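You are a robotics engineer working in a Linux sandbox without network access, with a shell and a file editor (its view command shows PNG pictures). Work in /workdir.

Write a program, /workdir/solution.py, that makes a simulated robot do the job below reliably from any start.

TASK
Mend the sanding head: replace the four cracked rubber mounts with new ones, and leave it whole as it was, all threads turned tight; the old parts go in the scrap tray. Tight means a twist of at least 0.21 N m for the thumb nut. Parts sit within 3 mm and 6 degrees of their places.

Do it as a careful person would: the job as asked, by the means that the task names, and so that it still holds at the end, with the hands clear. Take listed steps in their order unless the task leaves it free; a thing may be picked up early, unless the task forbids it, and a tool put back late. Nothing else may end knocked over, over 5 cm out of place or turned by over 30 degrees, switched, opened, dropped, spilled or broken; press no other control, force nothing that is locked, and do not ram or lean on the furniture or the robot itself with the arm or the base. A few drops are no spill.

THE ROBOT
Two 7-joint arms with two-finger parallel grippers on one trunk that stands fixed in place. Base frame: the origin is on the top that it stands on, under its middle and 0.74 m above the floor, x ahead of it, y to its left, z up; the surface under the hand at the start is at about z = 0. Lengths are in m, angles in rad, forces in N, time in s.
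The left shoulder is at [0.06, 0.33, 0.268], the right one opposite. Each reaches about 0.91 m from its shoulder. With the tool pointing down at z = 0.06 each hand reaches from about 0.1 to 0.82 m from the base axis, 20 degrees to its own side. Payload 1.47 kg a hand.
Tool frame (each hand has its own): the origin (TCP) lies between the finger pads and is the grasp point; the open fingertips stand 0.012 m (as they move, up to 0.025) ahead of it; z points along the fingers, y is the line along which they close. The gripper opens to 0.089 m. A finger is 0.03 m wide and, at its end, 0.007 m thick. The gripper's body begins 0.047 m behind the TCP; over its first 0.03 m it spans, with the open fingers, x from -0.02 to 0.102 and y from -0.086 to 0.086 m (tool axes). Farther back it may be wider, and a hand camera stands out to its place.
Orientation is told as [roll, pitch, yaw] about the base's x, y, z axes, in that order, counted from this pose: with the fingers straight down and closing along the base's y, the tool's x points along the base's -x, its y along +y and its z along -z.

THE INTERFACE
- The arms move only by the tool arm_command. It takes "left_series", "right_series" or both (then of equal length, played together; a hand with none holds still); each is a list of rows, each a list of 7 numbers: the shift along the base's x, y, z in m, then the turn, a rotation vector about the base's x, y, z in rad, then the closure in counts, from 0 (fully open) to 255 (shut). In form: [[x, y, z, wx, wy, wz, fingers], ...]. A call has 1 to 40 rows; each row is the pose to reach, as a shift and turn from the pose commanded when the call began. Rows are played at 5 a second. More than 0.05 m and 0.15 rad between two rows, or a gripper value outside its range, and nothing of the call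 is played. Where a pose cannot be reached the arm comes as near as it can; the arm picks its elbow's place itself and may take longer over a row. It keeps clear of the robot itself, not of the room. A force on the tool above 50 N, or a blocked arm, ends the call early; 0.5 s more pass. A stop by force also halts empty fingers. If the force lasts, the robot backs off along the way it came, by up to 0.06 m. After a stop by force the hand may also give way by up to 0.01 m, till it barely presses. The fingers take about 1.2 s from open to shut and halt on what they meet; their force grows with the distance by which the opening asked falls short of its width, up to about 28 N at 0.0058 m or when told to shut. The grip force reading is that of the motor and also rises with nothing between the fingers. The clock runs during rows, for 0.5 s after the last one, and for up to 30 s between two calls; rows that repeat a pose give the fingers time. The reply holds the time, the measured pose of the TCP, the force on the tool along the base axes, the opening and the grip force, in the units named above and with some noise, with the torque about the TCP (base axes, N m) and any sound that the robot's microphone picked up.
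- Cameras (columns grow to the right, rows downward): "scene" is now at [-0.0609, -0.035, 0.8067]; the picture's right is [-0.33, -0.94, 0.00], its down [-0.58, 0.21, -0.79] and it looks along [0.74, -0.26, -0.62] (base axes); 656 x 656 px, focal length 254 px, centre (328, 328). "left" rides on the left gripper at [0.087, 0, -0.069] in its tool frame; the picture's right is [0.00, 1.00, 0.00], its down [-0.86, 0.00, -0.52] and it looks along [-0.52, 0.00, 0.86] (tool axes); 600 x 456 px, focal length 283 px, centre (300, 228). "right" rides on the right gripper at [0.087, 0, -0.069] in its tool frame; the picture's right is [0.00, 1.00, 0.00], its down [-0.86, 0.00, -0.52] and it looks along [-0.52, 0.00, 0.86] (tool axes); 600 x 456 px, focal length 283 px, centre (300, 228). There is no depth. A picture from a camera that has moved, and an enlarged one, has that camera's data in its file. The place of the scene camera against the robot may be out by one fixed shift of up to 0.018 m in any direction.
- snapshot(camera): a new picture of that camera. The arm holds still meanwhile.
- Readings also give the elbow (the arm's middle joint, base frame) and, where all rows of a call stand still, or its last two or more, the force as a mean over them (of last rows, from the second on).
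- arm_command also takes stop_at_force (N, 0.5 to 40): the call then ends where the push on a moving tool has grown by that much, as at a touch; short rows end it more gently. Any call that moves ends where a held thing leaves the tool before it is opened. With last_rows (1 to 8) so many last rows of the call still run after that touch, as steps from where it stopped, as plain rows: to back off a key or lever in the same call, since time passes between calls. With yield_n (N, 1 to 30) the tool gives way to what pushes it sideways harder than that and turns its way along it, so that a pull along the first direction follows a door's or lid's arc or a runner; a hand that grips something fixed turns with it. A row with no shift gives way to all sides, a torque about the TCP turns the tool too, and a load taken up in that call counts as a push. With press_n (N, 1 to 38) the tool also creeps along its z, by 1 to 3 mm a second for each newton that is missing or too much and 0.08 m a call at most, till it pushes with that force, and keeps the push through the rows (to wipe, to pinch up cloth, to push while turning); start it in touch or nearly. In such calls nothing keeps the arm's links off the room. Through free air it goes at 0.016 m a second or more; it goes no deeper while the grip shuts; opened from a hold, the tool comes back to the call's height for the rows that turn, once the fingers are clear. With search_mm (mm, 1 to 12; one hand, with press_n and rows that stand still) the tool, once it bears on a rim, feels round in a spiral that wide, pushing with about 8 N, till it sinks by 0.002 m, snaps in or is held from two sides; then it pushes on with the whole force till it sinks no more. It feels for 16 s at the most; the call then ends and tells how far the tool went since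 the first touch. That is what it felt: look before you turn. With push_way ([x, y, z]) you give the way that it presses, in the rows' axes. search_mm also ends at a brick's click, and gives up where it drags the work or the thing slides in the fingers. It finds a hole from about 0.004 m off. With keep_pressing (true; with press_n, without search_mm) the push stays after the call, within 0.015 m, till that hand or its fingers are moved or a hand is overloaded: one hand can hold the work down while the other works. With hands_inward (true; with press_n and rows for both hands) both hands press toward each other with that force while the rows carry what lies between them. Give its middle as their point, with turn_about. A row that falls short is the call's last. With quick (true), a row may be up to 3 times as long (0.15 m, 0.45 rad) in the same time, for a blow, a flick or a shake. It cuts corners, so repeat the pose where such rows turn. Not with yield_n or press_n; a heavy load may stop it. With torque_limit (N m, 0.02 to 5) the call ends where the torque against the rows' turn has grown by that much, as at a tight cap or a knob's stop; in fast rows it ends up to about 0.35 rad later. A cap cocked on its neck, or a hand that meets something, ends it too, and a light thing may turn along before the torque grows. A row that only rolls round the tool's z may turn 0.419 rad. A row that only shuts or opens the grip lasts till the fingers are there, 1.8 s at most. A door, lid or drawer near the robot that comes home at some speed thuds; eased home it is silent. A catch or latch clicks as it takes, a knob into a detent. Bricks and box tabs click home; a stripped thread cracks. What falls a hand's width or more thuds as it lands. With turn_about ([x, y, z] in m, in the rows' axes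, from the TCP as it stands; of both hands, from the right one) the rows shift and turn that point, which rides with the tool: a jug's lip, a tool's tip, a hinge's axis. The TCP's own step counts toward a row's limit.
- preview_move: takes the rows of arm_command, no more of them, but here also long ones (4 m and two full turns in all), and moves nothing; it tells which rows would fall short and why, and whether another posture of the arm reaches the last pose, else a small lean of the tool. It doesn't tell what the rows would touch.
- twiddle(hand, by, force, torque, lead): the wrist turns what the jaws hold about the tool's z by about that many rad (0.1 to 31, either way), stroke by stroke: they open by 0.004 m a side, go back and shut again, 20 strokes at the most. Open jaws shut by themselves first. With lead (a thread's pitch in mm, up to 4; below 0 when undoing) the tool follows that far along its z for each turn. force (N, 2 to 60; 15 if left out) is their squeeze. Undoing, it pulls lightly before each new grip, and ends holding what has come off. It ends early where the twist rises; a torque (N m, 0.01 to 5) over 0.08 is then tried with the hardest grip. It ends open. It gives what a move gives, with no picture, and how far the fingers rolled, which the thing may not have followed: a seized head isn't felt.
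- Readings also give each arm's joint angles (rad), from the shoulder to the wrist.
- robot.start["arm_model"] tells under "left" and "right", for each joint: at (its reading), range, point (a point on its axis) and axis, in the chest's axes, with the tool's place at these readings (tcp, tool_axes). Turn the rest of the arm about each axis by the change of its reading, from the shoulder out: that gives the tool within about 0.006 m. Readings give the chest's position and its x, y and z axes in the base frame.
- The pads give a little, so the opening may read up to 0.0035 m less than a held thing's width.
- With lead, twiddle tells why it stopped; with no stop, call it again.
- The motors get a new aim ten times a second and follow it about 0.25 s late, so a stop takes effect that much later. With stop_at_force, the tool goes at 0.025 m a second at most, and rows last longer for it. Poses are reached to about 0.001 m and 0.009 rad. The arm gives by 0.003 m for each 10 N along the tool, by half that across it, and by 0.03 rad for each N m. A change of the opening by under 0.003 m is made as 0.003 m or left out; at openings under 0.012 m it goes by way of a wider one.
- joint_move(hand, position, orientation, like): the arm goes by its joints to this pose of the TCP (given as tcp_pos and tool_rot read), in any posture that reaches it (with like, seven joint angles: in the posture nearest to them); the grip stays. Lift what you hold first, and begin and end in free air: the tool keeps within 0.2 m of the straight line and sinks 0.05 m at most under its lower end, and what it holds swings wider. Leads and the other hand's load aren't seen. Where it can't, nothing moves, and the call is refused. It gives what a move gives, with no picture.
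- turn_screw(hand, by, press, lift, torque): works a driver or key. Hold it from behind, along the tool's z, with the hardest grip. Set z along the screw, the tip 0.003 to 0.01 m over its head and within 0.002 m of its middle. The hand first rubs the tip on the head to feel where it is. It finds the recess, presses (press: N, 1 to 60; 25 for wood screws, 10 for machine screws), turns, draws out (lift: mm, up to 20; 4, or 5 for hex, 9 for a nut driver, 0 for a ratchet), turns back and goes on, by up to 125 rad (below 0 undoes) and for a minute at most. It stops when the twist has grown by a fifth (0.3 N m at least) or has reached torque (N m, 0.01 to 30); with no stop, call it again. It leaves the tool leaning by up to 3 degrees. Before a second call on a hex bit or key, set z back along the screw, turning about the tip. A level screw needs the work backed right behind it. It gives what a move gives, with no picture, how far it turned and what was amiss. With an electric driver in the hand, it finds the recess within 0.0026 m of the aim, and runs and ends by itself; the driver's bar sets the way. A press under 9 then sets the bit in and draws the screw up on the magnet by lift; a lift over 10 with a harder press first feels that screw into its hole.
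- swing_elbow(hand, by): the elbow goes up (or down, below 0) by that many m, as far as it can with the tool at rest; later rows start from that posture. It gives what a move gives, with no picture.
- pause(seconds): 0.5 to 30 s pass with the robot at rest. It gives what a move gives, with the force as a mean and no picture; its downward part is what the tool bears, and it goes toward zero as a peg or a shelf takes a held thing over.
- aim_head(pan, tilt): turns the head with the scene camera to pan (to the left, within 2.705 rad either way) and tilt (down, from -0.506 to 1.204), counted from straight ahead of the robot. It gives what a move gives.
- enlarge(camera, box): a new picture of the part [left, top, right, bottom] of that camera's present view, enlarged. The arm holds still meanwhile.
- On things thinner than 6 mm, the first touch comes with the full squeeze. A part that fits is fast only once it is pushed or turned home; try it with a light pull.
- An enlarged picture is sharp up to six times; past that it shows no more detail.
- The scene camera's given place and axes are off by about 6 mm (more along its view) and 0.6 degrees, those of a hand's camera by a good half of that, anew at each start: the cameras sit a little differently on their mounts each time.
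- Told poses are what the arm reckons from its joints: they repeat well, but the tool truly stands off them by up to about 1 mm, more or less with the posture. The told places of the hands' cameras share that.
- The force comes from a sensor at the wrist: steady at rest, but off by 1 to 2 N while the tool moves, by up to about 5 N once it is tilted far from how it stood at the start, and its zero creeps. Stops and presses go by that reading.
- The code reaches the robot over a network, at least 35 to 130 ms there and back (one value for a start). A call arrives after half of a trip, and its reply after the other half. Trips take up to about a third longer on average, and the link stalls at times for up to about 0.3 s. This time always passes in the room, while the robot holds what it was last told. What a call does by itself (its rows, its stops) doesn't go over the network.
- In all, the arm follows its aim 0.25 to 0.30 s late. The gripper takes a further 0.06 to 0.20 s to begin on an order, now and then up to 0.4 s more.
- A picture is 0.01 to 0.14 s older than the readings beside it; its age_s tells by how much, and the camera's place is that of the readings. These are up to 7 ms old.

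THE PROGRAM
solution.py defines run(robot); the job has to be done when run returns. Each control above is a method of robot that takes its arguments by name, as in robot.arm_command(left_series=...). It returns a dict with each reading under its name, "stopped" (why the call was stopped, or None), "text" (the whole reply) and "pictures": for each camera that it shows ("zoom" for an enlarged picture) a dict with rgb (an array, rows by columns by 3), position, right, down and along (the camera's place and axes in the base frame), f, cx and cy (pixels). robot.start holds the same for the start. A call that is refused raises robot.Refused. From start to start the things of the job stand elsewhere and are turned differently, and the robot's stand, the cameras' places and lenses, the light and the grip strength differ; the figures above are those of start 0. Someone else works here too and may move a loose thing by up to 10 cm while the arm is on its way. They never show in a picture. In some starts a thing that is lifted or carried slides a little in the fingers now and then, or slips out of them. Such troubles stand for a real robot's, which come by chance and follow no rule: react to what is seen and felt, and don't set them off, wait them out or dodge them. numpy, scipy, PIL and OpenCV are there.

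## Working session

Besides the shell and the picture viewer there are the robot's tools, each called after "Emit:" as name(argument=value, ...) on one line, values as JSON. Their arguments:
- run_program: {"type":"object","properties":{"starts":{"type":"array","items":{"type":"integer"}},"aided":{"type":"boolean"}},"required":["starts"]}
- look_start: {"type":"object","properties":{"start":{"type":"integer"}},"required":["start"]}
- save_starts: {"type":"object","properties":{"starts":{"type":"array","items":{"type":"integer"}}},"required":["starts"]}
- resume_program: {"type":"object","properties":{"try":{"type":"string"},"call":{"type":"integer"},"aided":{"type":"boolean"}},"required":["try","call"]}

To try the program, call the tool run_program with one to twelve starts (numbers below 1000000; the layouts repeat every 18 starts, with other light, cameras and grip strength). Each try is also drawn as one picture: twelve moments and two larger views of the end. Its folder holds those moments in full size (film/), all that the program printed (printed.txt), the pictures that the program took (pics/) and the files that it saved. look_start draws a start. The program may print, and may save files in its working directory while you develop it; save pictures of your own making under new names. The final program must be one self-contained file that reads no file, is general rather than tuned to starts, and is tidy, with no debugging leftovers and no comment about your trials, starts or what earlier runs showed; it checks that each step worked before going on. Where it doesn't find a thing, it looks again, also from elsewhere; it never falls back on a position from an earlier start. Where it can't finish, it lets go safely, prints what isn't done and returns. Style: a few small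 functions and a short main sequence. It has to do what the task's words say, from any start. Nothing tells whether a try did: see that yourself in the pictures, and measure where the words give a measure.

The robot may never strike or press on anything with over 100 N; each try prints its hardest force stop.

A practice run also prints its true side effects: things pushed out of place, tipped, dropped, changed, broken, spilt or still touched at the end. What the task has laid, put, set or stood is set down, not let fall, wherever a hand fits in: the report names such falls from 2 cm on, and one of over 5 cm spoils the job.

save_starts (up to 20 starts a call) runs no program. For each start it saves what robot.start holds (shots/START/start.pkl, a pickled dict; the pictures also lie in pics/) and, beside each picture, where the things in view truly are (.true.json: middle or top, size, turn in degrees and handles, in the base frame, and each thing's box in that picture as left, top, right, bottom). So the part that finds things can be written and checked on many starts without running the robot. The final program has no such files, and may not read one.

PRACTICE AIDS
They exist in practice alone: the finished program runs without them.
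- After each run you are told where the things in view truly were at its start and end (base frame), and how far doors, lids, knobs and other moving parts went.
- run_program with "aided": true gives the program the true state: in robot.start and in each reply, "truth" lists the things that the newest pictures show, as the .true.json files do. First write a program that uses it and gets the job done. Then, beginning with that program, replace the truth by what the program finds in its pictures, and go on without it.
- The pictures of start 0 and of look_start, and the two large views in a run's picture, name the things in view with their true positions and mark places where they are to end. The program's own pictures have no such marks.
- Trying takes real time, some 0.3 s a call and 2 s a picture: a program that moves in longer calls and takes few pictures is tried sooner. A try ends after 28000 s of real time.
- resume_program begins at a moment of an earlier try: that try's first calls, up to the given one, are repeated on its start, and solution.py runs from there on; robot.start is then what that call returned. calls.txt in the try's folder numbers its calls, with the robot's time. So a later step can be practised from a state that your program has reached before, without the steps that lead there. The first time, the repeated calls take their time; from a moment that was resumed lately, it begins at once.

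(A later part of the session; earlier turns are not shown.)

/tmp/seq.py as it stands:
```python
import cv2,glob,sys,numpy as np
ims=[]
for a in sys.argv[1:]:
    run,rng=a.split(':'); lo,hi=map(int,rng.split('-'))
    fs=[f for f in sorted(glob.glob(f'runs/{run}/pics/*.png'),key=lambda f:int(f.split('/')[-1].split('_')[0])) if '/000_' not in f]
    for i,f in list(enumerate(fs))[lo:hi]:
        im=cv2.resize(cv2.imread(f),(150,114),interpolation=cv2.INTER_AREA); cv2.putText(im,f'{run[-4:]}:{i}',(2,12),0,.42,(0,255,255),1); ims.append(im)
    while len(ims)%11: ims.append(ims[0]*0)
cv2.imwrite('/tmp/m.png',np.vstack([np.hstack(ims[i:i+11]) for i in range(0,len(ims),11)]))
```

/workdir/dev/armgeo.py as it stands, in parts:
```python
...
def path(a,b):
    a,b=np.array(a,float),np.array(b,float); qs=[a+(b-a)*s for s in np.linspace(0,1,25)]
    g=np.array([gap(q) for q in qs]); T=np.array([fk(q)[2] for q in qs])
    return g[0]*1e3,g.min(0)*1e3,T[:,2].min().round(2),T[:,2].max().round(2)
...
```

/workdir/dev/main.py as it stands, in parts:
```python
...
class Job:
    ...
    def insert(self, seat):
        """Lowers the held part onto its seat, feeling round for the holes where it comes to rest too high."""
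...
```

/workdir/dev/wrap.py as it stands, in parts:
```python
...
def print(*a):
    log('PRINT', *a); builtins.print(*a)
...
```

```bash
cd /workdir; sed -n 561,1061p solution.py
```

```text
            return (room(place) + 0.17 * apart(tall, place.top).min(initial=0.18)
                    + 0.05 * min(self.at(self.inland, place.top), 0.12)
                    - 0.04 * apart(place.top, self.head.top) - 0.004 * abs(hand.wrist_turn(place.top, place.yaw))
                    - 0.01 * (kind.colour == STEEL and self.at(self.grey, place.top))
                    + 0.07 * (kind is PLATE) * apart(place.top, hand.shoulder)
                    - 0.6 * for_tipping * max(0, self.head.local(place.top)[1] - 0.05))
        best = max((Thing(kind, spot + kind.height * UP, yaw) for spot in self.cells[::3, ::3][roomy[::3, ::3]]
                    for yaw in yaws(spot)), key=merit, default=None)
        if best is None or room(best) < -0.03:
            raise Unfinished(f'there is no room to put the {kind.name} down')
        return best


# ---------------------------------------------------------------- first look

def guess_head(robot):
    """Where the pad, or failing that the middle of the bench, shows in the first pictures."""
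    views = [View(picture, gains, camera_frame(picture)) for picture in robot.start['pictures'].values()
             if (gains := white_balance(picture)) is not None]
    floor = lattice(0.8, 0.8, 0.01)
    green = [floor[(view.shows('green', floor) > 0.9) & (apart(floor, 0) < 0.75)] for view in views]
    if not sum(map(len, green)):
        raise Unfinished('the bench is not in view')
    middle = Thing(PAD, np.median(np.vstack(green), 0) + PAD.seat * UP)
    pad, score = match(views, middle, 0.3)
    return pad if score > 0.2 else middle


def find_head(hand, guess):
    """Finds the pad from above, then measures it from three sides, which also tells how the camera truly sits."""
    bearing = hand.bearing(guess.top)
    hand.turn_elbow_inward()
    hand.level(0.305)
    hand.mind_elbow(guess.top)
    hand.go(guess.top * FLAT + 0.305 * UP)
    for shift in ((0, 0, 0), (0.1, 0, 0), (0, 0.1, 0), (0, -0.1, 0)):
        hand.travel(guess.top * FLAT + 0.3 * UP + turned(shift, bearing), bearing + np.pi)
        hand.gains = None
        views = [hand.look()]
        head, score = match(views, guess, 0.25)
        if score > 0.5:
            break
    else:
        raise Unfinished('the sanding head was not found')
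    head.yaw = bearing + wrapped(head.yaw - bearing, np.pi)
    for u, turn in ((0, 1.5), (0, 1), (-0.04, 0.5), (0.05, 0.5)):
        hand.travel(head.point([u, 0, 0.065]), head.yaw + turn * np.pi)
        views.append(hand.look())
    if fit(views[1:], head, (0.012, 0.005, 0.002), hand.fix) < 0.5:
        raise Unfinished('the sanding head could not be measured')
    return head, views


def stand_aside(hand):
    """Takes the idle hand back to its own side, unless it is the one by the wall."""
    if not hand.by_wall and hand.position[1] > -0.17:
        hand.go(hand.shoulder + [0.46, 0.16, hand.position[2]])


# ---------------------------------------------------------------- the job

class Job:
    def __init__(self, robot):
        guess = guess_head(robot)
        self.hand, self.idle = (Hand(robot, side) for side in ('left', 'right')[::1 if guess.top[1] > 0 else -1])
        self.guess, self.bench, self.spare_mounts, self.failed_holds = guess, None, [], []

    def survey(self):
        stand_aside(self.idle)
        head, views = find_head(self.hand, self.guess)
        views += [self.look_over(head, *pose) for pose in BENCH_VIEWS]
        bench = self.bench = Bench(head, views, self.idle.position)
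        self.hand.gains *= bench.tint(views)
        self.tray, self.block = (bench.add(match(views, Thing(kind, head.top * FLAT + 0.016 * UP), 0.4)[0])
                                 for kind in (TRAY, BLOCK))
        self.tray.top[2] = TRAY.height
        bench.clutter = bench.opened(bench.clutter & ~self.tray.covers(bench.cells, 0.03)
                                     & ~self.block.covers(bench.cells, 0.03))
        self.parts = {kind: bench.add(bench.seat(kind)) for kind in (PAD, NUT, WASHER, PLATE)}
        self.old_mounts = [bench.add(bench.seat(OLD, *hole)) for hole in MOUNT_HOLES]
        self.locate(self.tray)
        self.find_spares()

    def look_over(self, head, u, v, turn):
        self.hand.travel(head.point([u, v, 0.13]), head.yaw + turn * np.pi)
        return self.hand.look()

    def look_down(self, thing):
        """Brings the camera straight over the thing, with a long thing lying across the picture."""
        def station(yaw):
            return thing.top * FLAT + turned([0.08 - 0.4 * thing.kind.width, 0, 0], yaw) + height * UP
        hand, cloud, height = self.hand, self.bench.obstacles(), max(TRAVEL_Z, thing.top[2] + 0.08)
        yaws = thing.yaw + np.pi * (np.arange(0, 2, 0.25) if thing.round else np.array([0.5, 1.5]))
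        yaw = max(yaws, key=lambda yaw: ease(hand, cloud, station(yaw), yaw, hand_boxes(opening_for(thing.kind)))
                  - 0.002 * abs(wrapped(yaw - hand.angles[2])))
        reach = apart(station(yaw), hand.shoulder)
        hand.travel(hand.shoulder + turned([np.clip(reach, 0.27, 0.66), 0, height], hand.bearing(station(yaw))), yaw,
                    within=0.06)
        return hand.look(thing.top, 0.02 + 0.6 * thing.kind.length)

    def spot(self, thing, least=None):
        """Measures the thing at or near its place; the view that showed it, or None."""
        least = least or (0.8 if thing.round else 0.7)
        for _ in range(3):
            view = self.look_down(thing)
            found, score, share = measure(view, thing)
            if score < 0.4:
                return None
            settled = apart(found.top, thing.top) < 0.012 and abs(found.yaw - thing.yaw) < 0.3
            thing.move_to(found)
            if settled:
                return view if share > 0.4 or score > least else None
        return None

    def locate(self, thing):
        return self.spot(thing) or self.search(thing, thing)

    def within_reach(self, points):
        bench, reach = self.bench, apart(points, self.hand.shoulder)
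        clear = cv2.dilate(bench.clutter.astype('u1'), np.ones((7, 7))) == 0
        under_head = bench.head.covers(points, 0.015) & (points[..., 2] < CARRIER_TOP / 2)
        return bench.at(bench.ground & clear, points) & ~under_head & (reach > 0.14) & (reach < 0.76)

    def likenesses(self, view, outline, thing, middle, reach):
        """What is most like the outline in a view: on the bench within reach of the middle, and on the head."""
        bench, kind = self.bench, outline.kind
        twins = [other for other in bench.things if other is not thing and other.kind.colour == kind.colour]
        for other in twins + self.hand.open_fingers() + [self.tray] * (thing.kind is NEW):
            view.hide(other)
        areas = [(middle, kind.height, reach)] + [(bench.head.top, kind.seat, 0.09)] * bool(kind.seat)
        return [match([view], Thing(kind, point * FLAT + z * UP, outline.yaw), radius, self.within_reach)
                for point, z, radius in areas]

    def confirm(self, outline, finds, least):
        """Moves the outline to the first of the best finds that a close look bears out; that view, or None."""
        for found, score in sorted(finds, key=lambda find: -find[1])[:4]:
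            outline.move_to(found)
            with suppress(Unfinished):
                if score > 0.3 and (view := self.spot(outline, least)) and self.within_reach(outline.top):
                    return view
        return None

    def search(self, outline, thing):
        """Looks for the outline of a thing that fell or was moved: round its last place, then all over."""
        head, last, finds = self.bench.head, thing.top * FLAT, []
        self.hand.level(HIGH_Z)
        self.hand.jaws(WIDE_OPEN)
        with suppress(Unfinished):
            finds += self.likenesses(self.look_down(Thing(SURROUNDINGS, last + 0.15 * UP)), outline, thing, last, 0.15)
        if view := self.confirm(outline, finds, 0.8):
            return view
        for pose in BENCH_VIEWS + [(0.0, -0.05, 1.5), (0.1, -0.05, 1)]:
            finds += self.likenesses(self.look_over(head, *pose), outline, thing, head.top, 0.55)
        if view := self.confirm(outline, finds, 0.4):
            return view
        raise Unfinished(f'the {outline.kind.name} was not found')

    def sound(self, point, yaw):
        """The height of what lies at the point, felt with the shut fingers."""
        hand, over = self.hand, point * FLAT + max(TRAVEL_Z, point[2] + FINGERTIP + 0.02) * UP
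        hand.level(max(hand.position[2], over[2]))
        hand.jaws(0)
        hand.travel(over, yaw)
        hand.feel(point * FLAT + FINGERTIP * UP)
        return hand.position[2] - FINGERTIP

    def find_spares(self):
        view = self.locate(self.block)
        self.bench.things = [thing for thing in self.bench.things if thing not in self.spare_mounts]
        self.spare_mounts = []
        for _ in MOUNT_HOLES:
            mount, score = match([view], Thing(NEW, self.block.top + (NEW.height - STUD) * UP, self.block.yaw), 0.1,
                                 self.block.covers)
            if score > 0.35:
                view.hide(mount)
                self.spare_mounts.append(self.bench.add(mount))

    def next_spare(self, mount):
        """Lets the mount be one of those on the block. False if one is missing there."""
        self.find_spares()
        if len(self.spare_mounts) + sum(thing.kind is NEW and not thing.loose for thing in self.bench.things) < 4:
            return False
        self.bench.things.remove(self.spare_mounts[-1])
        mount.move_to(self.spare_mounts.pop())
        return True

    def best_hold(self, thing, choices):
        """The hold with the most room for the hand, unless one like it has failed; a makeshift only if need be."""
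        def merit(hold):
            failures = sum(max(0, 1 - apart(hold.point, tried.point) / 0.03) for tried in self.failed_holds
                           if abs(wrapped(hold.yaw - tried.yaw, np.pi)) < 0.6)
            room = ease(self.hand, cloud, hold.point, hold.yaw, hand_boxes(hold.opening))
            return ((min(room, 0.014) - hold.drawback if hold.drawback else room)
                    - 0.002 * abs(wrapped(hold.yaw - thing.yaw)) - 0.03 * failures)
        cloud = self.bench.obstacles(but=thing)
        return max(choices, key=merit)

    def pick(self, thing):
        hand, kind = self.hand, thing.kind
        if thing.loose and not self.spot(thing):
            raise Lost(f'the {kind.name} is not where it was left')
        hold = self.best_hold(thing, [hold for hold in holds(thing, opening_for(kind))
                                      if thing.loose or np.isclose(hold.yaw, thing.yaw)])
        hand.travel(hold.point * FLAT + TRAVEL_Z * UP, hold.yaw)
        hand.jaws(hold.opening)
        hand.go(thing.top + (FINGERTIP + 0.01) * UP, hold.yaw, step=0.01, stop_at_force=10)
        if hand.feel(hold.point, 6):
            if hand.position[2] > hold.point[2] + 0.003:
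                self.failed_holds.append(hold)
                raise Lost(f'the hand does not get round the {kind.name}')
            hand.level(hand.position[2] + 0.001)
        if kind is NUT and apart(thing.top, self.bench.head.top) < 0.005:
            self.undo_nut(hold.point)
        hand.grasp(thing)
        if thing.loose and kind in (PAD, PLATE):
            self.check_grip(thing)
        hand.level(hand.position[2] + 0.012, step=0.004)
        thing.loose = True
        if kind in (PLATE, WASHER) and thing.top[2] > CARRIER_TOP:  # these would jam on the spindle if hurried
            hand.level(SPINDLE_TOP + kind.height + kind.grip + 0.004, step=0.004)
        hand.level(TRAVEL_Z)

    def check_grip(self, thing):
        """A long thing that was moved at the last moment may be held off its middle."""
        view = self.hand.look()
        found, score = match([view], thing, 0.08)
        fit([view], found, (0.006, 0.002))
        if score < 0.4 or abs(found.local(self.hand.position)[0]) > 0.006:
            raise Lost(f'the {thing.kind.name} is not held by its middle')

    def undo_nut(self, grip):
        """Turns the nut back until it follows a light pull."""
        hand = self.hand
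        for _ in range(6):
            if 'come off' in hand.twiddle(-25):
                return
            height = min(hand.position[2], grip[2] + THREAD_LENGTH)
            hand.level(height)
            hand.jaws(0)
            hand.level(height + 0.003, step=0.001)
            if hand.read('tcp_pos')[2] > height + 0.002:
                return
            hand.level(height)
            hand.jaws(opening_for(NUT))
        raise Unfinished('the nut does not come off')

    def release(self, thing, place):
        hand = self.hand
        thing.move_to(place)
        hand.let_go(max(opening_for(place.kind), hand.read('width') + 0.01))
        hand.level(hand.position[2] + 0.03, step=0.015)

    def set_down(self, place):
        rest = place.point([self.hand.shift, 0, place.kind.grip])
        self.hand.travel(rest + 0.04 * UP, place.yaw)
        if not self.hand.feel(rest - 0.02 * UP) or self.hand.position[2] > rest[2] + FINGERTIP:
            raise Unfinished(f'the place for the {place.kind.name} is not clear')
        self.release(self.hand.held, place)

    def scrap(self, spot):
        mount = self.hand.held
        self.locate(self.tray)
        place = Thing(OLD, self.tray.point([*spot, TRAY_FLOOR + OLD.height - TRAY.height]), mount.yaw)
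        place.yaw = self.best_hold(mount, holds(place, opening_for(OLD))).yaw
        self.set_down(place)
        if not self.spot(mount):  # it may have rolled over in the tray
            mount.move_to(self.aligned(OUTLINES[OLD], mount))

    def insert(self, seat):
        """Lowers the held part onto its seat, feeling round for the holes where it comes to rest too high."""
        hand, kind = self.hand, seat.kind
        home = seat.top + kind.grip * UP
        entry = {NEW: STUD, PLATE: 0.028, WASHER: 0.018, NUT: 0.012, PAD: 0.02}[kind]
        rests_at = home[2] + (THREAD_LENGTH + 0.001 if kind is NUT else 0)
        hand.travel(home + (entry + 0.01) * UP, seat.yaw)
        hand.heard = ''
        hand.feel(home - 0.004 * UP)
        if kind is PAD:
            hand.press(25)
        for width in (4, 4, 8):
            if hand.position[2] < rests_at + 0.0015:
                break
            hand.press(25 if kind is PAD else 8, search_mm=width)
        thing = hand.held
        if kind is NUT and hand.position[2] < home[2] + 0.003:
            hand.level(TRAVEL_Z, step=0.005)
            self.tip_over(thing)
            raise Lost('the nut was upside down and slid past the thread')
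        if kind is NUT:
            self.tighten_nut(home)
        self.release(thing, seat)
        if not self.sits_home(seat) or kind is PAD and not self.snaps_in(seat):
            thing.loose = True
            raise Lost(f'the {kind.name} does not sit in its place')

    def tighten_nut(self, home):
        """Works in single strokes, since a wrist at the end of its range drives the elbow aside."""
        self.hand.held = None
        for _ in range(24):
            if 'torque asked for' in self.hand.twiddle(3, torque=NUT_TWIST):
                return
            self.hand.go(home + 0.002 * UP, step=0.003, stop_at_force=6)
        raise Unfinished('the nut does not come tight')

    def sits_home(self, seat):
        """Touches the top of a fitted part, beside the spindle, to tell its height."""
        touch = seat.point([0, 0, STUD] if seat.kind is NEW else [0.021, 0, 0])
        return -0.0035 < self.sound(touch, seat.yaw) - touch[2] < 0.0022

    def snaps_in(self, seat):
        """Presses the pad down from above unless it has been heard to snap in already."""
        if 'snap' not in self.hand.heard:
            self.sound(seat.top, seat.yaw)
            self.hand.press(30)
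        return 'snap' in self.hand.heard

    def recover(self, thing):
        """Finds a part whose place is not known and lays it right. An old mount is just taken as it lies."""
        kind = thing.kind
        if kind is NEW and self.next_spare(thing) and self.spot(thing):
            return
        if kind is WASHER and self.bench.head.covers(thing.top) and self.sits_home(self.bench.seat(kind)):
            thing.move_to(self.bench.seat(kind))  # back on the spindle, where it cannot be told from the plate by eye
            return
        outline = Thing(OUTLINES.get(kind, kind), thing.top, thing.yaw)
        self.search(outline, thing)
        thing.move_to(outline)
        height = self.sound(*self.touch_pose(thing))
        if not 0.003 < height < thing.top[2] + kind.length + 0.02:
            raise Lost(f'the {kind.name} cannot be touched from above')
        thing.top[2] = height - STUD * (kind in (OLD, NEW))
        if kind in (PLATE, WASHER, NUT) and abs(height - kind.height) < 0.009:
            self.slide_clear(thing)
        outline.move_to(thing)
        lying = Thing(LYING, thing.top * FLAT + height * UP, thing.yaw)
        if not self.stands_free(thing):
            self.grab(thing, lying if kind in (OLD, NEW) and self.spot(lying, 0.6) else outline)
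            if kind is not OLD:
                self.lay_flat(self.bench.parking_place(self.hand, kind, thing))
            if kind in (NEW, PAD) and not self.spot(thing):
                self.grab(thing, self.aligned(TIPPING[kind][0], thing))
                self.tip_over(thing)

    def stands_free(self, thing):
        """Whether a found part is the right way up, is not just its neighbour, and has not blocked the hand before."""
        others = [other.top for other in self.bench.things if other is not thing and other.kind is thing.kind]
        others += [hold.point for hold in self.failed_holds]
        return self.spot(thing) and all(apart(thing.top, other) > 0.01 for other in others)

    def touch_pose(self, thing):
        """The point on top of a thing, and the yaw, with the most room for the shut hand."""
        cloud, boxes = self.bench.obstacles(but=thing), hand_boxes(opening_for(STUD_END))
        poses = [(thing.point([along, 0, 0]), thing.yaw + turn) for turn in np.radians(np.arange(0, 360, 30))
                 for along in ([0] if thing.round else [0.04, -0.04, 0.065, -0.065])]
        return max(poses, key=lambda pose: ease(self.hand, cloud, pose[0] + FINGERTIP * UP, pose[1], boxes)
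                   - apart(pose[0], thing.top) / 2)

    def slide_clear(self, thing):
        """With the fingertips resting on a flat part, slides it out to where the open hand fits round it."""
        def room(shift):
            return max(ease(hand, cloud, thing.top + shift + kind.grip * UP, thing.yaw + turn, laden_hand_boxes(kind))
                       for turn in thing.turns(30))
        hand, kind, cloud = self.hand, thing.kind, self.bench.obstacles(but=thing)
        outline = thing.point(rim(thing)[0])
        shifts = [shift for shift in lattice(0.08, 0.08, 0.02).reshape(-1, 3)
                  if self.bench.at(self.bench.ground, outline + shift).all() and hand.reaches(hand.position + shift)]
        shift = max(shifts, key=lambda shift: room(shift) - 0.15 * apart(shift, 0), default=0 * UP)
        if room(0 * UP) < min(0, room(shift)):
            hand.go(hand.position + shift, step=0.004, press_n=10, trust=1)
            thing.top += shift

    def grab(self, thing, outline):
        """Takes a part that lies askew."""
        hand = self.hand
        thing.move_to(outline)
        hold = self.best_hold(thing, makeshift_holds(outline))
        self.failed_holds.append(hold)
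        hand.travel(hold.point * FLAT + HIGH_Z * UP, hold.yaw)
        hand.jaws(hold.opening)
        if hand.feel(hold.point * FLAT + max(hold.point[2] - 0.01, FINGERTIP + 0.001) * UP, 6):
            hand.level(hand.position[2] + 0.001)
        hand.grasp(thing, askew=True, shift=hold.shift)
        if not hand.level(HIGH_Z, step=0.005, stop_at_force=15):
            raise Lost(f'the {thing.kind.name} is caught')
        self.failed_holds.pop()

    def lay_flat(self, place):
        """Presses the held part down on a bare place, aslant if it may have stood on its edge."""
        hand, point = self.hand, place.point([self.hand.shift, 0, 0]) * FLAT
        hand.travel(point + HIGH_Z * UP, place.yaw)
        if hand.read('width') < 0.7 * place.kind.width:
            hand.tilt = np.copysign(0.6, np.sin(place.yaw - hand.bearing(place.top))), 0
        elif place.kind in (NUT, WASHER):
            hand.tilt = 0, 0.6
        hand.level(HIGH_Z)
        hand.feel(point, 4 if place.kind in (NUT, WASHER) else 10)
        self.release(hand.held, place)

    def aligned(self, shape, place):
        """The shape, measured afresh where it was just put down."""
        outline = Thing(shape, place.top * FLAT + shape.height * UP, place.yaw)
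        if not self.spot(outline, 0.4):
            raise Lost(f'the {shape.name} is not where it was left')
        return outline

    def tip_over(self, thing):
        """Takes the held part to a place with room for a slanted hand, and tips it over there by quarter turns."""
        shape, turns = TIPPING[thing.kind]
        hand, place = self.hand, self.bench.parking_place(self.hand, shape, thing, for_tipping=True)
        (self.set_down if thing.kind is NUT else self.lay_flat)(place)
        thing.move_to(self.aligned(shape, place))
        over = thing.top * FLAT + HIGH_Z * UP
        for heights, (ahead, up), slant in turns:
            hand.travel(over + turned([ahead, 0, 0], thing.yaw), thing.yaw)
            hand.jaws(opening_for(thing.kind))
            self.reach_aslant(hand.position, slant, heights[0] + up, 6)
            hand.grasp(thing)
            hand.level(HIGH_Z, step=0.02)
            self.reach_aslant(over - turned([up, 0, 0], thing.yaw), slant - np.pi / 2, heights[1] + ahead - 0.015, 3)
            hand.let_go(opening_for(thing.kind) + 0.005)
            hand.level(HIGH_Z, step=0.02)
        thing.top[2] = thing.kind.height

    def reach_aslant(self, over, slant, z, force):
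        self.hand.tilt = 0, slant
        if not (self.hand.go(over) and self.hand.level(z + 0.045, step=0.01, stop_at_force=15)):
            raise Unfinished('the hand cannot be tilted here')
        self.hand.feel(over * FLAT + z * UP, force)

    def transfer(self, thing, deliver, *where):
        for _ in range(6):
            try:
                if thing.lost:
                    self.recover(thing)
                    thing.lost = False
                if not self.hand.held:
                    self.pick(thing)
                return deliver(*where)
            except Lost as loss:
                trouble, thing.lost = loss, thing.loose or thing.kind is OLD
                self.hand.let_go(opening_for(thing.kind))
        raise trouble

    def take_apart(self):
        places = {kind: self.bench.add(self.bench.parking_place(self.hand, kind)) for kind in (PLATE, PAD, WASHER, NUT)}
        for kind, part in self.parts.items():
            self.bench.things.remove(places[kind])
            self.transfer(part, self.set_down, places[kind])

    def scrap_old_mounts(self):
        for mount, spot in zip(self.old_mounts, SCRAP_SPOTS):
            try:
                self.transfer(mount, self.scrap, spot)
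            except Lost:  # one that has fallen into the tray and cannot be taken up again may stay there
                mount.move_to(self.aligned(OUTLINES[OLD], mount))
                if not self.tray.covers(mount.top):
                    raise

    def fit_new_mounts(self):
        for hole in MOUNT_HOLES:
            mount = self.bench.add(Thing(NEW, self.block.top))
            mount.lost = not self.next_spare(mount)
            self.transfer(mount, self.insert, self.bench.seat(NEW, *hole))

    def put_together(self):
        for kind in (PLATE, WASHER, NUT, PAD):
            self.transfer(self.parts[kind], self.insert, self.bench.seat(kind))

    def check_and_withdraw(self):
        pad, seat, (u, v, turn) = self.parts[PAD], self.bench.seat(PAD), BENCH_VIEWS[0]
        if not self.spot(pad) or apart(pad.top, seat.top) > 0.003 or abs(pad.yaw - seat.yaw) > np.radians(6):
            raise Unfinished('the pad does not sit as it did')
        self.hand.travel(self.bench.head.point([u, v, 0.13]), self.bench.head.yaw + turn * np.pi)
        self.hand.jaws(WIDE_OPEN)

    def stand_clear(self):
        hand = self.hand
        with suppress(Unfinished):
            if hand.held:
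                place = self.bench.parking_place(hand, hand.held.kind, hand.held)
                hand.travel(place.top * FLAT + HIGH_Z * UP, place.yaw)
        with suppress(Lost):
            if hand.held:
                hand.feel(hand.position * FLAT)
                hand.let_go(opening_for(hand.held.kind))
        hand.level(max(hand.position[2], HIGH_Z))


def run(robot):
    job = None
    steps = [Job.survey, Job.take_apart, Job.scrap_old_mounts, Job.fit_new_mounts, Job.put_together,
             Job.check_and_withdraw]
    try:
        job = Job(robot)
        while steps:
            steps[0](job)
            steps.pop(0)
    except (Unfinished, robot.Refused) as trouble:
        print(f'Stopped: {trouble}. Not done:', ', '.join(step.__name__.replace('_', ' ') for step in steps))
    if job:
        job.stand_clear()
```

```bash
cd /workdir; wc -l runs/061_start4026/calls.txt; sed -n 1,5p runs/061_start4026/calls.txt | cut -c1-260; grep -n -i "enlarge\|snapshot" runs/061_start4026/calls.txt | sed -n 28,48p | cut -c1-120
```

```text
720 runs/061_start4026/calls.txt
1 3.3 s arm_command
2 4.4 s arm_command
3 5.8 s swing_elbow
4 8.8 s arm_command
5 11.7 s arm_command
307:307 687.7 s enlarge
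337:337 744.3 s enlarge
341:341 748.2 s enlarge
362:362 789.7 s enlarge
366:366 794.2 s enlarge
371:371 799.9 s enlarge
374:374 802.7 s enlarge
377:377 805.0 s enlarge
381:381 810.1 s snapshot
386:386 817.1 s snapshot
390:390 823.0 s snapshot
395:395 829.6 s snapshot
398:398 834.2 s snapshot
403:403 840.3 s enlarge
406:406 842.5 s enlarge
418:418 869.1 s enlarge
421:421 872.4 s enlarge
424:424 875.2 s enlarge
440:440 913.6 s enlarge
444:444 918.2 s enlarge
449:449 923.7 s enlarge
```

```bash
cd /workdir; python3 /tmp/seq.py 061_start4028:8-200 061_start4029:8-200 061_start7008:8-200
```

```text
(no output)
```

View /tmp/m.png

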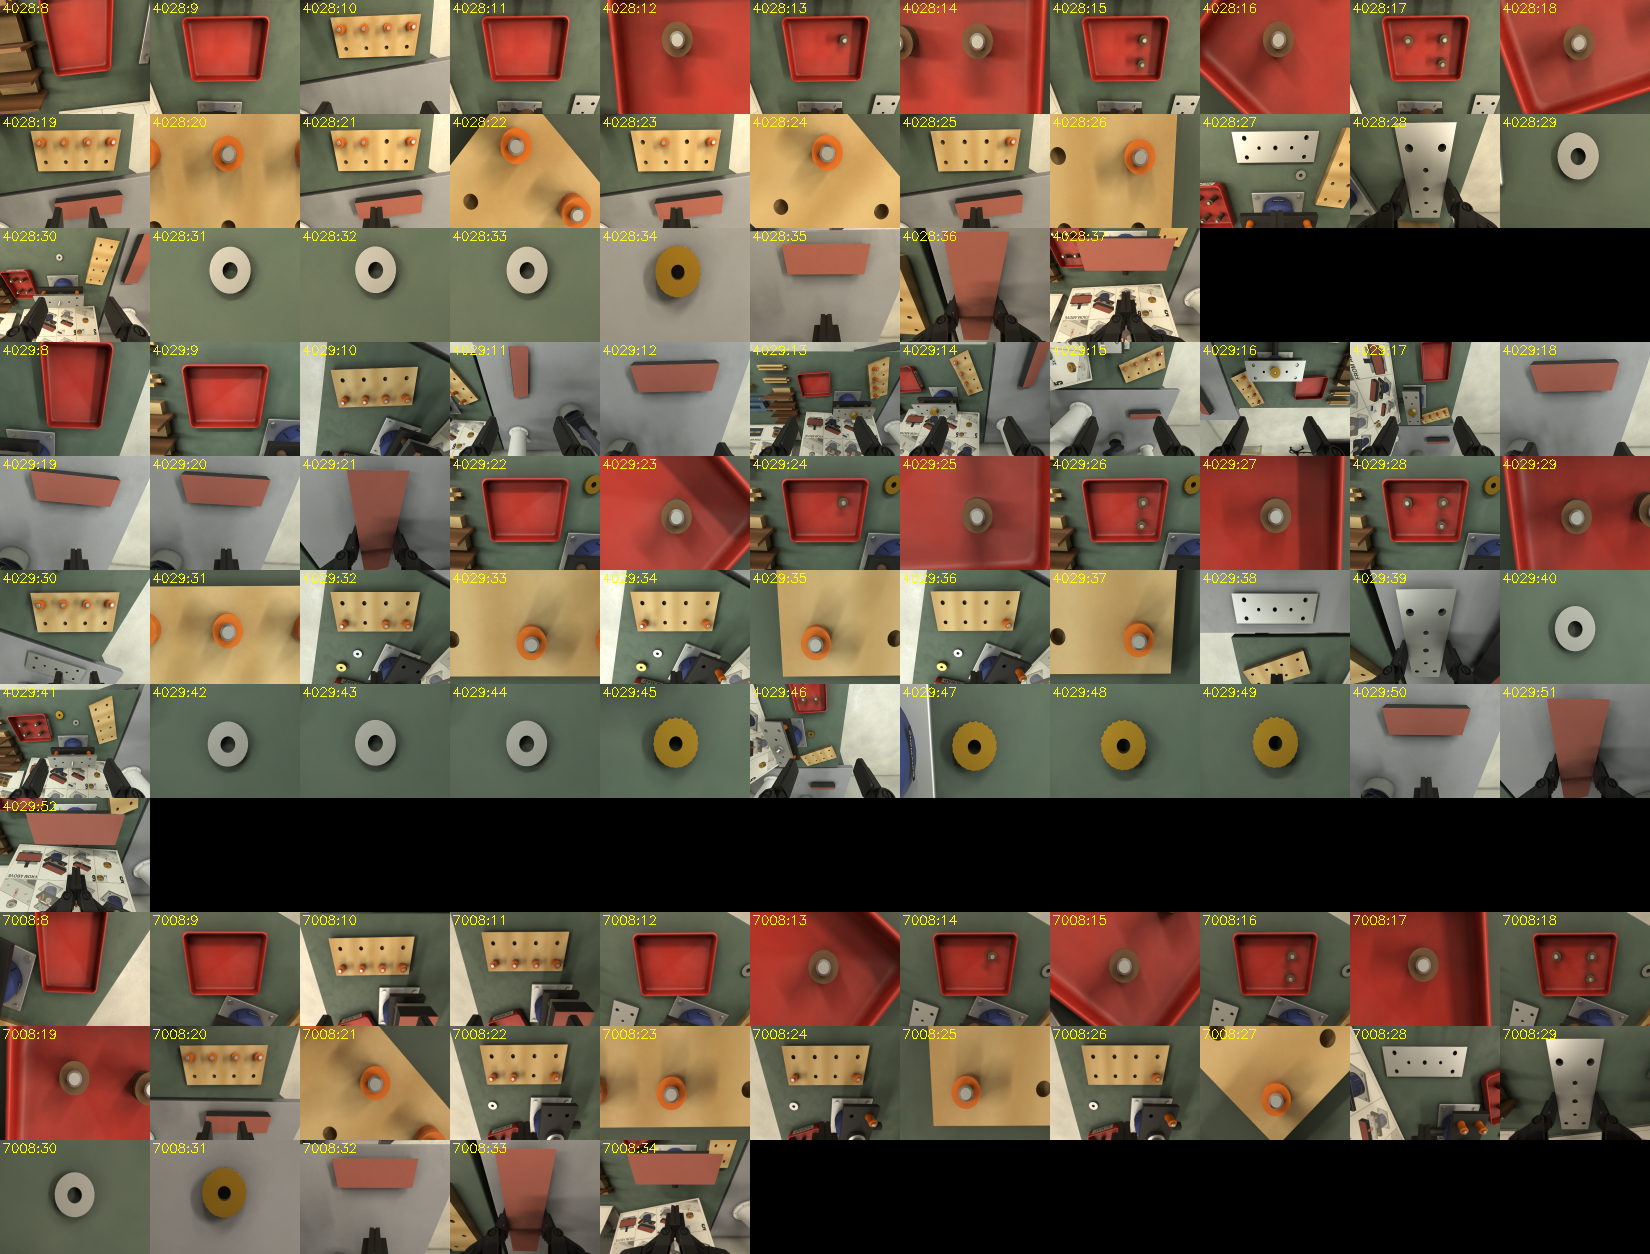

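```bash
cd /workdir; cat build.sh; ls dev; cp solution.py /workdir/dev/final_061.py; sed -n 360,470p runs/061_start4026/calls.txt | awk '{printf "%s:%s:%s  ", $1,$2,substr($4,1,4)}'; echo; for f in dev/*.py; do wc -l $f; done
```

```text
#!/bin/bash
# build.sh [extra.py]
cd /workdir; python3 - "$1" <<'P'
import sys
w=open('dev/wrap.py').read()
if sys.argv[1]: w=w.replace('#EXTRA',open(sys.argv[1]).read())
s=open('dev/main.py').read()+w
compile(s,'solution.py','exec'); open('solution.py','w').write(s)
P
__pycache__
armgeo.py
collect.py
ed.py
main.py
main_v1.py
main_v10.py
main_v11.py
main_v12.py
main_v13.py
main_v14.py
main_v15.py
main_v2.py
main_v3.py
main_v4.py
main_v5.py
main_v6.py
main_v7.py
main_v8.py
main_v9.py
offline.py
offpark.py
offrisk.py
offtip.py
old_solution.py
sc_flip.py
sc_hard.py
sc_mount.py
sc_pad.py
shotstat.py
t_col.py
t_guess.py
t_spares.py
t_spot.py
t_wb.py
wrap.py
x1.py
x_awk.py
x_drop.py
x_drop3.py
x_drop4.py
x_drop5.py
x_moved.py
x_prev.py
x_slide.py
x_survey.py
360:788.3:arm_  361:789.5:paus  362:789.7:enla  363:791.0:swin  364:792.9:arm_  365:794.1:paus  366:794.2:enla  367:795.4:arm_  368:797.3:arm_  369:798.6:arm_  370:799.8:paus  371:799.9:enla  372:801.4:arm_  373:802.6:paus  374:802.7:enla  375:803.7:arm_  376:804.8:paus  377:805.0:enla  378:806.5:arm_  379:808.9:arm_  380:810.0:paus  381:810.1:snap  382:811.6:swin  383:814.1:arm_  384:815.9:arm_  385:817.0:paus  386:817.1:snap  387:818.6:swin  388:821.7:arm_  389:822.8:paus  390:823.0:snap  391:824.5:swin  392:826.4:arm_  393:828.3:arm_  394:829.4:paus  395:829.6:snap  396:832.9:arm_  397:834.0:paus  398:834.2:snap  399:835.9:arm_  400:837.5:arm_  401:839.0:arm_  402:840.1:paus  403:840.3:enla  404:841.2:arm_  405:842.4:paus  406:842.5:enla  407:843.5:arm_  408:846.0:arm_  409:849.1:arm_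  410:854.2:arm_  411:859.3:arm_  412:861.9:arm_  413:863.0:arm_  414:864.8:arm_  415:865.9:swin  416:867.8:arm_  417:869.0:paus  418:869.1:enla  419:871.1:arm_  420:872.3:paus  421:872.4:enla  422:874.0:arm_  423:875.1:paus  424:875.2:enla  425:878.4:arm_  426:879.9:arm_  427:885.0:arm_  428:890.1:arm_  429:895.3:arm_  430:896.5:arm_  431:897.4:arm_  432:898.9:arm_  433:900.4:arm_  434:902.3:arm_  435:905.2:arm_  436:908.2:arm_  437:909.4:swin  438:912.3:arm_  439:913.5:paus  440:913.6:enla  441:915.0:swin  442:916.9:arm_  443:918.0:paus  444:918.2:enla  445:919.4:arm_  446:921.1:arm_  447:922.4:arm_  448:923.5:paus  449:923.7:enla  450:925.0:arm_  451:926.2:paus  452:926.3:enla  453:927.3:arm_  454:928.5:paus  455:928.6:enla  456:930.1:arm_  457:931.7:arm_  458:932.8:paus  459:933.0:snap  460:934.4:swin  461:936.1:arm_  462:937.8:arm_  463:939.1:paus  464:939.3:snap  465:940.7:swin  466:943.8:arm_  467:945.0:paus  468:945.1:snap  469:946.6:swin  470:948.5:arm_  
41 dev/armgeo.py
32 dev/collect.py
9 dev/ed.py
1061 dev/final_061.py
1061 dev/main.py
527 dev/main_v1.py
970 dev/main_v10.py
1008 dev/main_v11.py
1012 dev/main_v12.py
1019 dev/main_v13.py
1048 dev/main_v14.py
1061 dev/main_v15.py
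684 dev/main_v2.py
731 dev/main_v3.py
747 dev/main_v4.py
896 dev/main_v5.py
923 dev/main_v6.py
925 dev/main_v7.py
942 dev/main_v8.py
964 dev/main_v9.py
26 dev/offline.py
43 dev/offpark.py
31 dev/offrisk.py
15 dev/offtip.py
611 dev/old_solution.py
9 dev/sc_flip.py
7 dev/sc_hard.py
8 dev/sc_mount.py
8 dev/sc_pad.py
47 dev/shotstat.py
19 dev/t_col.py
8 dev/t_guess.py
15 dev/t_spares.py
25 dev/t_spot.py
28 dev/t_wb.py
101 dev/wrap.py
14 dev/x1.py
20 dev/x_awk.py
39 dev/x_drop.py
45 dev/x_drop3.py
49 dev/x_drop4.py
45 dev/x_drop5.py
39 dev/x_moved.py
19 dev/x_prev.py
26 dev/x_slide.py
4 dev/x_survey.py
```

```bash
cd /workdir; cat dev/wrap.py; cat dev/x_drop5.py; cat dev/sc_mount.py; cat dev/ed.py; ls runs | tail -30; ls runs/060_start4014 runs/059_* | head -30
```

```text
# ======== development wrapper
import builtins, pickle, traceback, time as _time
np.set_printoptions(precision=4, suppress=True, linewidth=200)
LOG = open('log.txt', 'w')
TRUTH, DEV = {}, {}
def log(*a):
    builtins.print(*a, file=LOG, flush=True)
def print(*a):
    log('PRINT', *a); builtins.print(*a)
def _short(t):
    return f"{t['name'][:9]} {t['centre']} y{t['yaw']} t{t['tilt']}"
class Cap(BaseException):
    pass
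class Spy:
    def __init__(s, robot):
        s._r = robot; s.start = robot.start; s.Refused = robot.Refused; s.n = 0; s.seen = set(); s.last = None; s.pics = []; s.t0 = _time.time(); s.tries = 0
    def __getattr__(s, name):
        f = getattr(s._r, name)
        def call(**kw):
            s.tries += 1
            if s.tries > 1600 or _time.time() - s.t0 > 3000: raise Cap
            try: r = f(**kw)
            except s.Refused as e:
                log('REFUSED', name, e); raise
            s.n += 1
            if name == "preview_move": log(f"  {s.n} preview", r["text"][:150].replace("\n", " ")); return r
            side = next((k[:-7] for k in kw if k.endswith('_series')), kw.get('hand', DEV['job'].hand.side if name == 'pause' else None))
            opts = {k: v for k, v in kw.items() if not k.endswith('_series') and k not in ('hand', 'like', 'position', 'orientation', 'seconds')}
            if side:
                extra = [l[:170] for l in r['text'].split('\n') if not l.startswith(('time', 'left_', 'right_', 'chest', 'head pan', 'hardest press', 'stops so far')) and 'joints allow' not in l]
                g = lambda k: np.array(r[side + '_' + k]); s.last = {k: r[side + '_' + k] for k in ('tcp_pos', 'tool_rot', 'width')}
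                log(f"  {s.n} {name[:7]} t={r['time']} p={g('tcp_pos')} r={g('tool_rot')} F={g('ft_force')} w={g('width')} q={g('joint angles').round(2)}", opts or '', extra or '')
                if name == 'twiddle' and 'keys' not in DEV: DEV['keys'] = 1; log('      T keys', list(r))
            else:
                log(f"  {s.n} {name}")
                h = DEV['job'].hand
                s.pics.append(dict(n=s.n, arm=s.last, truth=r.get('truth'), fix=h.fix.copy(), held=h.held.kind.name if h.held else None))
            if r.get('truth') is not None:
                TRUTH['now'] = [t for t in r['truth'] if 'centre' in t and any(k in t['name'] for k in ('pad', 'nut', 'washer', 'mount', 'tray', 'block')) and 'walnut' not in t['name']]
                new = [_short(t) for t in TRUTH['now'] if _short(t) not in s.seen]
                s.seen.update(new)
                if new: log('      T', '; '.join(new))
            return r
        return call
NAMES = {'pad': 'sanding pad', 'plate': 'pad plate', 'washer': 'washer', 'nut': 'nut', 'old mount': 'cracked', 'lying mount': 'mount', 'mount': 'mount', 'new mount': 'new rubber', 'tray': 'tray', 'block': 'block'}
def _err(thing):
    c = [t for t in TRUTH.get('now', []) if NAMES[thing.kind.name] in t['name']]
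    if not c: return 'no truth'
    t = min(c, key=lambda t: np.linalg.norm(np.array(t['centre'][:2]) - thing.top[:2]))
    return f"err {((thing.top[:2] - t['centre'][:2]) * 1e3).round(1)} yaw {np.degrees(wrapped(thing.yaw - np.radians(t['yaw']), np.pi / 2)) * (not thing.round):.1f} tilt {t['tilt']}"
def _hook(owner, name, before=None, after=None):
    f = owner[name] if isinstance(owner, dict) else getattr(owner, name)
    def g(*a, **k):
        memo = before(*a, **k) if before else None
        try: r = f(*a, **k)
        except Unfinished as e:
            if not getattr(e, 'told', 0): e.told = 1; log('RAISE', type(e).__name__, e, 'in', name)
            raise
        if after: after(r, memo, *a, **k)
        return r
    g.__name__ = name
    if isinstance(owner, dict): owner[name] = g
    else: setattr(owner, name, g)
G = globals()
_hook(Job, '__init__', before=lambda s, robot: DEV.update(job=s))
_hook(G, 'match', after=lambda r, m, *a, **k: DEV.update(score=r[1]))
_hook(G, 'fit', after=lambda r, m, *a, **k: DEV.update(share=r))
_hook(G, 'find_head', after=lambda r, m, hand, guess: log('head', r[0].top, round(np.degrees(r[0].yaw), 2), _err(r[0]), 'share %.2f' % DEV['share'], 'fix', hand.fix, 'guess off %.3f' % apart(guess.top, r[0].top)))
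_hook(Job, 'spot', before=lambda s, t, *a: t.top.copy(), after=lambda r, m, s, t, *a: log('spot' if r else 'NOSPOT', t.kind.name, 'score %.2f share %.2f' % (DEV['score'], DEV['share']), _err(t), 'moved %.1f' % (1e3 * apart(m, t.top))))
_hook(Job, 'search', before=lambda s, t, *a: log('SEARCH', t.kind.name), after=lambda r, m, s, t, *a: log('FOUND', t.kind.name, t.top, _err(t)))
_hook(Job, 'grab', before=lambda s, t, o: log('GRAB', t.kind.name, o.top), after=lambda r, m, s, *a: log('grabbed', s.hand.read('width')))
_hook(Job, 'best_hold', after=lambda r, m, s, t, c: log('HOLD', t.kind.name, 'opening %.3f shift %.3f drawback %.3f yaw %.0f' % (r.opening, r.shift, r.drawback, np.degrees(r.yaw))) if any(h.drawback for h in c) else None)
_hook(Job, 'lay_flat', before=lambda s, p: log('LAY', p.kind.name, p.top))
_hook(Job, 'tip_over', before=lambda s, t, *a: log('TIP', t.kind.name, t.top), after=lambda *a: log('tipped'))

_hook(Job, 'slide_clear', before=lambda s, t: t.top.copy(), after=lambda r, m, s, t: log('SLID', t.kind.name, (t.top - m)[:2], _err(t), 'r %.2f' % apart(m, s.hand.shoulder)))
_hook(Job, 'find_spares', after=lambda r, m, s: log('spares', len(s.spare_mounts)))
_hook(Job, 'pick', before=lambda s, t: log('pick', t.kind.name))
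_hook(Job, 'insert', before=lambda s, t: log('insert', t.kind.name))
_hook(Job, 'set_down', before=lambda s, t, *a: log('set_down', t.kind.name))
_hook(Job, 'transfer')
_hook(G, 'fit', after=lambda r, m, views, t, *a, **k: DEV.update(fitted=t))
_hook(Job, 'check_grip', after=lambda r, m, s, t: log('grip', t.kind.name, 'score %.2f share %.2f' % (DEV['score'], DEV['share']), _err(DEV['fitted']), 'off %.1f' % (1e3 * apart(DEV['fitted'].top, s.hand.position))))
_hook(Job, 'release', before=lambda s, t, p: log('release', p.kind.name, 'dz %.1f' % (1e3 * (s.hand.position[2] - p.top[2] - p.kind.grip))))
_hook(Job, 'sits_home', after=lambda r, m, s, seat: log('home' if r else 'NOTHOME', seat.kind.name, 'dz %.1f' % (1e3 * (s.hand.position[2] - seat.top[2] - FINGERTIP - STUD * (seat.kind.name == 'new mount')))))
_hook(Bench, 'parking_place', after=lambda r, m, s, hand, kind, *a, **k: (log('park', kind.name, s.head.local(r.top)[:2], round(np.degrees(r.yaw - s.head.yaw)), 'r %.2f' % apart(r.top, hand.shoulder)), dev_map(s, r)))
def dev_map(bench, extra):
    im = np.dstack([bench.grey * 120, bench.green * 160 + bench.grey * 80, bench.grey * 120]).astype('u1')
    bench.things.append(extra); c = bench.obstacles(); bench.things.pop(); i = np.round(bench.head.local(c)[:, :2] / bench.STEP).astype(int) + np.array(im.shape[:2]) // 2
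    ok = (i >= 0).all(1) & (i < im.shape[:2]).all(1); im[i[ok, 0], i[ok, 1]] = np.c_[255 - np.minimum(c[ok, 2], .27) * 900, 0 * c[ok, 2], 255 + 0 * c[ok, 2]]
    cv2.imwrite('map.png', cv2.resize(im.transpose(1, 0, 2)[::-1], None, fx=2, fy=2, interpolation=0))
#EXTRA
_run = run
def run(robot):
    spy = DEV['spy'] = Spy(robot)
    try: _run(spy); spy.snapshot(camera=DEV['job'].hand.side)
    except (Exception, Cap): log('CRASH', traceback.format_exc()); builtins.print(traceback.format_exc()[-300:])
    j = DEV['job']
    pickle.dump(dict(pics=spy.pics, head=(j.bench.head.top, j.bench.head.yaw) if j.bench else None, gains=j.hand.gains, fix=j.hand.fix, camera=j.hand.camera), open('dev.pkl', 'wb'))
    log('END calls', spy.n, 'real', round(_time.time() - spy.t0))
# practice only: opens the fingers in mid-carry to stage a fallen part for the recovery code
import random
DROP = dict(rows=None)
_play = Hand.play
def _dropping_play(s, rows, trust=0.3, **options):
    moving = np.abs(np.asarray(rows)).max() > 1e-6
    if DROP['rows'] is None or not s.held or not moving or options or s.held.kind.name not in DROP['kinds']:
        return _play(s, rows, trust, **options)
    if DROP['rows'] >= len(rows) and not (len(rows) and rows[-1][2] < -0.02):
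        DROP['rows'] -= len(rows)
        return _play(s, rows, trust, **options)
    k, DROP['rows'] = min(DROP['rows'], len(rows) - 1), None
    if DROP.get('roll'):
        s.position = s.read('tcp_pos'); s.angles = np.r_[s.read('tool_rot')[:2], s.angles[2]]
        s.level(HIGH_Z); axis = turned([1, 0, 0], s.angles[2]) * DROP['roll']
        _play(s, [[0, 0, 0, *(axis * i / 10)] for i in range(1, 11)], 1)
        log('DROP rolled', s.held.kind.name)
        s.opening = WIDE_OPEN
        return _play(s, np.zeros((1, 6)), 1)
    log('DROP', s.held.kind.name, 'row', k, 'of', len(rows))
    s.opening = s.held.kind.width + 0.008
    series = [[*map(float, row), 255.0 if i < k else 255 * (1 - s.opening / WIDE_OPEN)] for i, row in enumerate(rows)]
    series += series[-1:] * 3 if len(rows) - k < 4 else []
    reply = s.robot.arm_command(**{s.side + '_series': series})
    reply['text'] += '\nleft the tool'
    return s.note(reply, trust)
Hand.play = _dropping_play
def arm(kinds, lo=3, hi=22, roll=0):
    DROP.update(kinds=kinds, rows=random.randint(lo, hi), roll=roll)
_tr = Job.transfer
def _transfer(s, thing, deliver, *where):
    plan = DROP['plan'](thing)
    if plan: arm([thing.kind.name], **plan)
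    _tr(s, thing, deliver, *where)
    if plan: log('DELIVERED', thing.kind.name, 'undropped' * (DROP['rows'] is not None))
    DROP['rows'] = None
Job.transfer = _transfer
def _nothing(s): pass

_count = [0]; _when = {random.choice([0, 1, 2, 3]), random.choice(range(4, 12)), random.choice([12, 13, 14, 15])}
def _plan(thing):
    _count[0] += 1
    return dict(lo=2, hi=14) if _count[0] - 1 in _when else None
DROP['plan'] = _plan

_count = dict(n=0)
def _plan(thing):
    if thing.kind not in (OLD, NEW): return None
    _count['n'] += 1
    if _count['n'] == 1: random.seed(float(DEV['job'].bench.head.top[0]) + 1)
    return dict(lo=5, hi=16) if _count['n'] in (3, 5, 7) else None
DROP['plan'] = _plan
Job.put_together = _nothing
def edit(pairs, f='/workdir/dev/main.py'):
    s = open(f).read()
    for a, b in pairs:
        if isinstance(a, tuple):
            i = s.index(a[0]); j = s.index(a[1], i); s = s[:i] + b + s[j:]
        else:
            assert s.count(a) >= 1, a
            s = s.replace(a, b)
    open(f, 'w').write(s)
059_start3105
059_start3106
059_start3107
059_start3109
059_start3112
059_start3113
060_start4014
060_start4015
060_start4016
060_start4017
060_start4018
060_start4019
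060_start4020
060_start4021
060_start4022
060_start4023
060_start4024
060_start4025
061_start4026
061_start4027
061_start4028
061_start4029
061_start4030
061_start4031
061_start7003
061_start7008
061_start7010
061_start7014
061_start7015
061_start7019
runs/059_start3083:
calls.txt
dev.pkl
film
film.png
log.txt
map.png
pics
printed.txt
solution.py

runs/059_start3100:
calls.txt
dev.pkl
film
film.png
log.txt
map.png
pics
printed.txt
solution.py

runs/059_start3101:
calls.txt
dev.pkl
film
film.png
log.txt
map.png
pics
```

```bash
cd /workdir; ls runs/061_start4026/pics | head -24; cat runs/061_start4026/pics/$(ls runs/061_start4026/pics | grep json | sed -n 5p); ls runs/061_start4026/film; cat > /tmp/off26.py <<'E'
import sys, glob, json, pickle; sys.path.insert(0,'/workdir/dev')
from main import *
np.set_printoptions(precision=4, suppress=True, linewidth=200)
d='/workdir/runs/061_start4026/pics/'
def load(f):
    p=json.load(open(f[:-4]+'.json')); p['rgb']=cv2.imread(f)[...,::-1].copy(); return p
fs=[f for f in sorted(glob.glob(d+'*.png'),key=lambda f:int(f.split('/')[-1].split('_')[0]))]
print(fs[:12]); print({k:v for k,v in load(fs[3]).items() if k!='rgb'})
E
python3 /tmp/off26.py
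```

```text
000_left.json
000_left.png
000_right.json
000_right.png
000_scene.json
000_scene.png
010_left.json
010_left.png
017_left.json
017_left.png
022_left.json
022_left.png
025_left.json
025_left.png
030_left.json
030_left.png
035_left.json
035_left.png
041_left.json
041_left.png
046_left.json
046_left.png
053_zoom.json
053_zoom.png
{"position": [0.4206, 0.496, 0.2752], "right": [0.7115, 0.7027, -0.0011], "down": [0.6017, -0.6083, 0.5178], "along": [0.3632, -0.369, -0.8555], "f": 282.9, "cx": 300.0, "cy": 228.0, "age_s": 0.037}00_0s.png
01_23s.png
02_57s.png
03_86s.png
04_112s.png
05_292s.png
06_455s.png
07_563s.png
08_693s.png
09_859s.png
10_1181s.png
11_1359s.png
['/workdir/runs/061_start4026/pics/000_scene.png', '/workdir/runs/061_start4026/pics/000_left.png', '/workdir/runs/061_start4026/pics/000_right.png', '/workdir/runs/061_start4026/pics/010_left.png', '/workdir/runs/061_start4026/pics/017_left.png', '/workdir/runs/061_start4026/pics/022_left.png', '/workdir/runs/061_start4026/pics/025_left.png', '/workdir/runs/061_start4026/pics/030_left.png', '/workdir/runs/061_start4026/pics/035_left.png', '/workdir/runs/061_start4026/pics/041_left.png', '/workdir/runs/061_start4026/pics/046_left.png', '/workdir/runs/061_start4026/pics/053_zoom.png']
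{'position': [0.5747, 0.4547, 0.3697], 'right': [0.2368, -0.9715, 0.0033], 'down': [-0.8342, -0.2016, 0.5132], 'along': [-0.4979, -0.1243, -0.8583], 'f': 282.9, 'cx': 300.0, 'cy': 228.0, 'age_s': 0.036}
```

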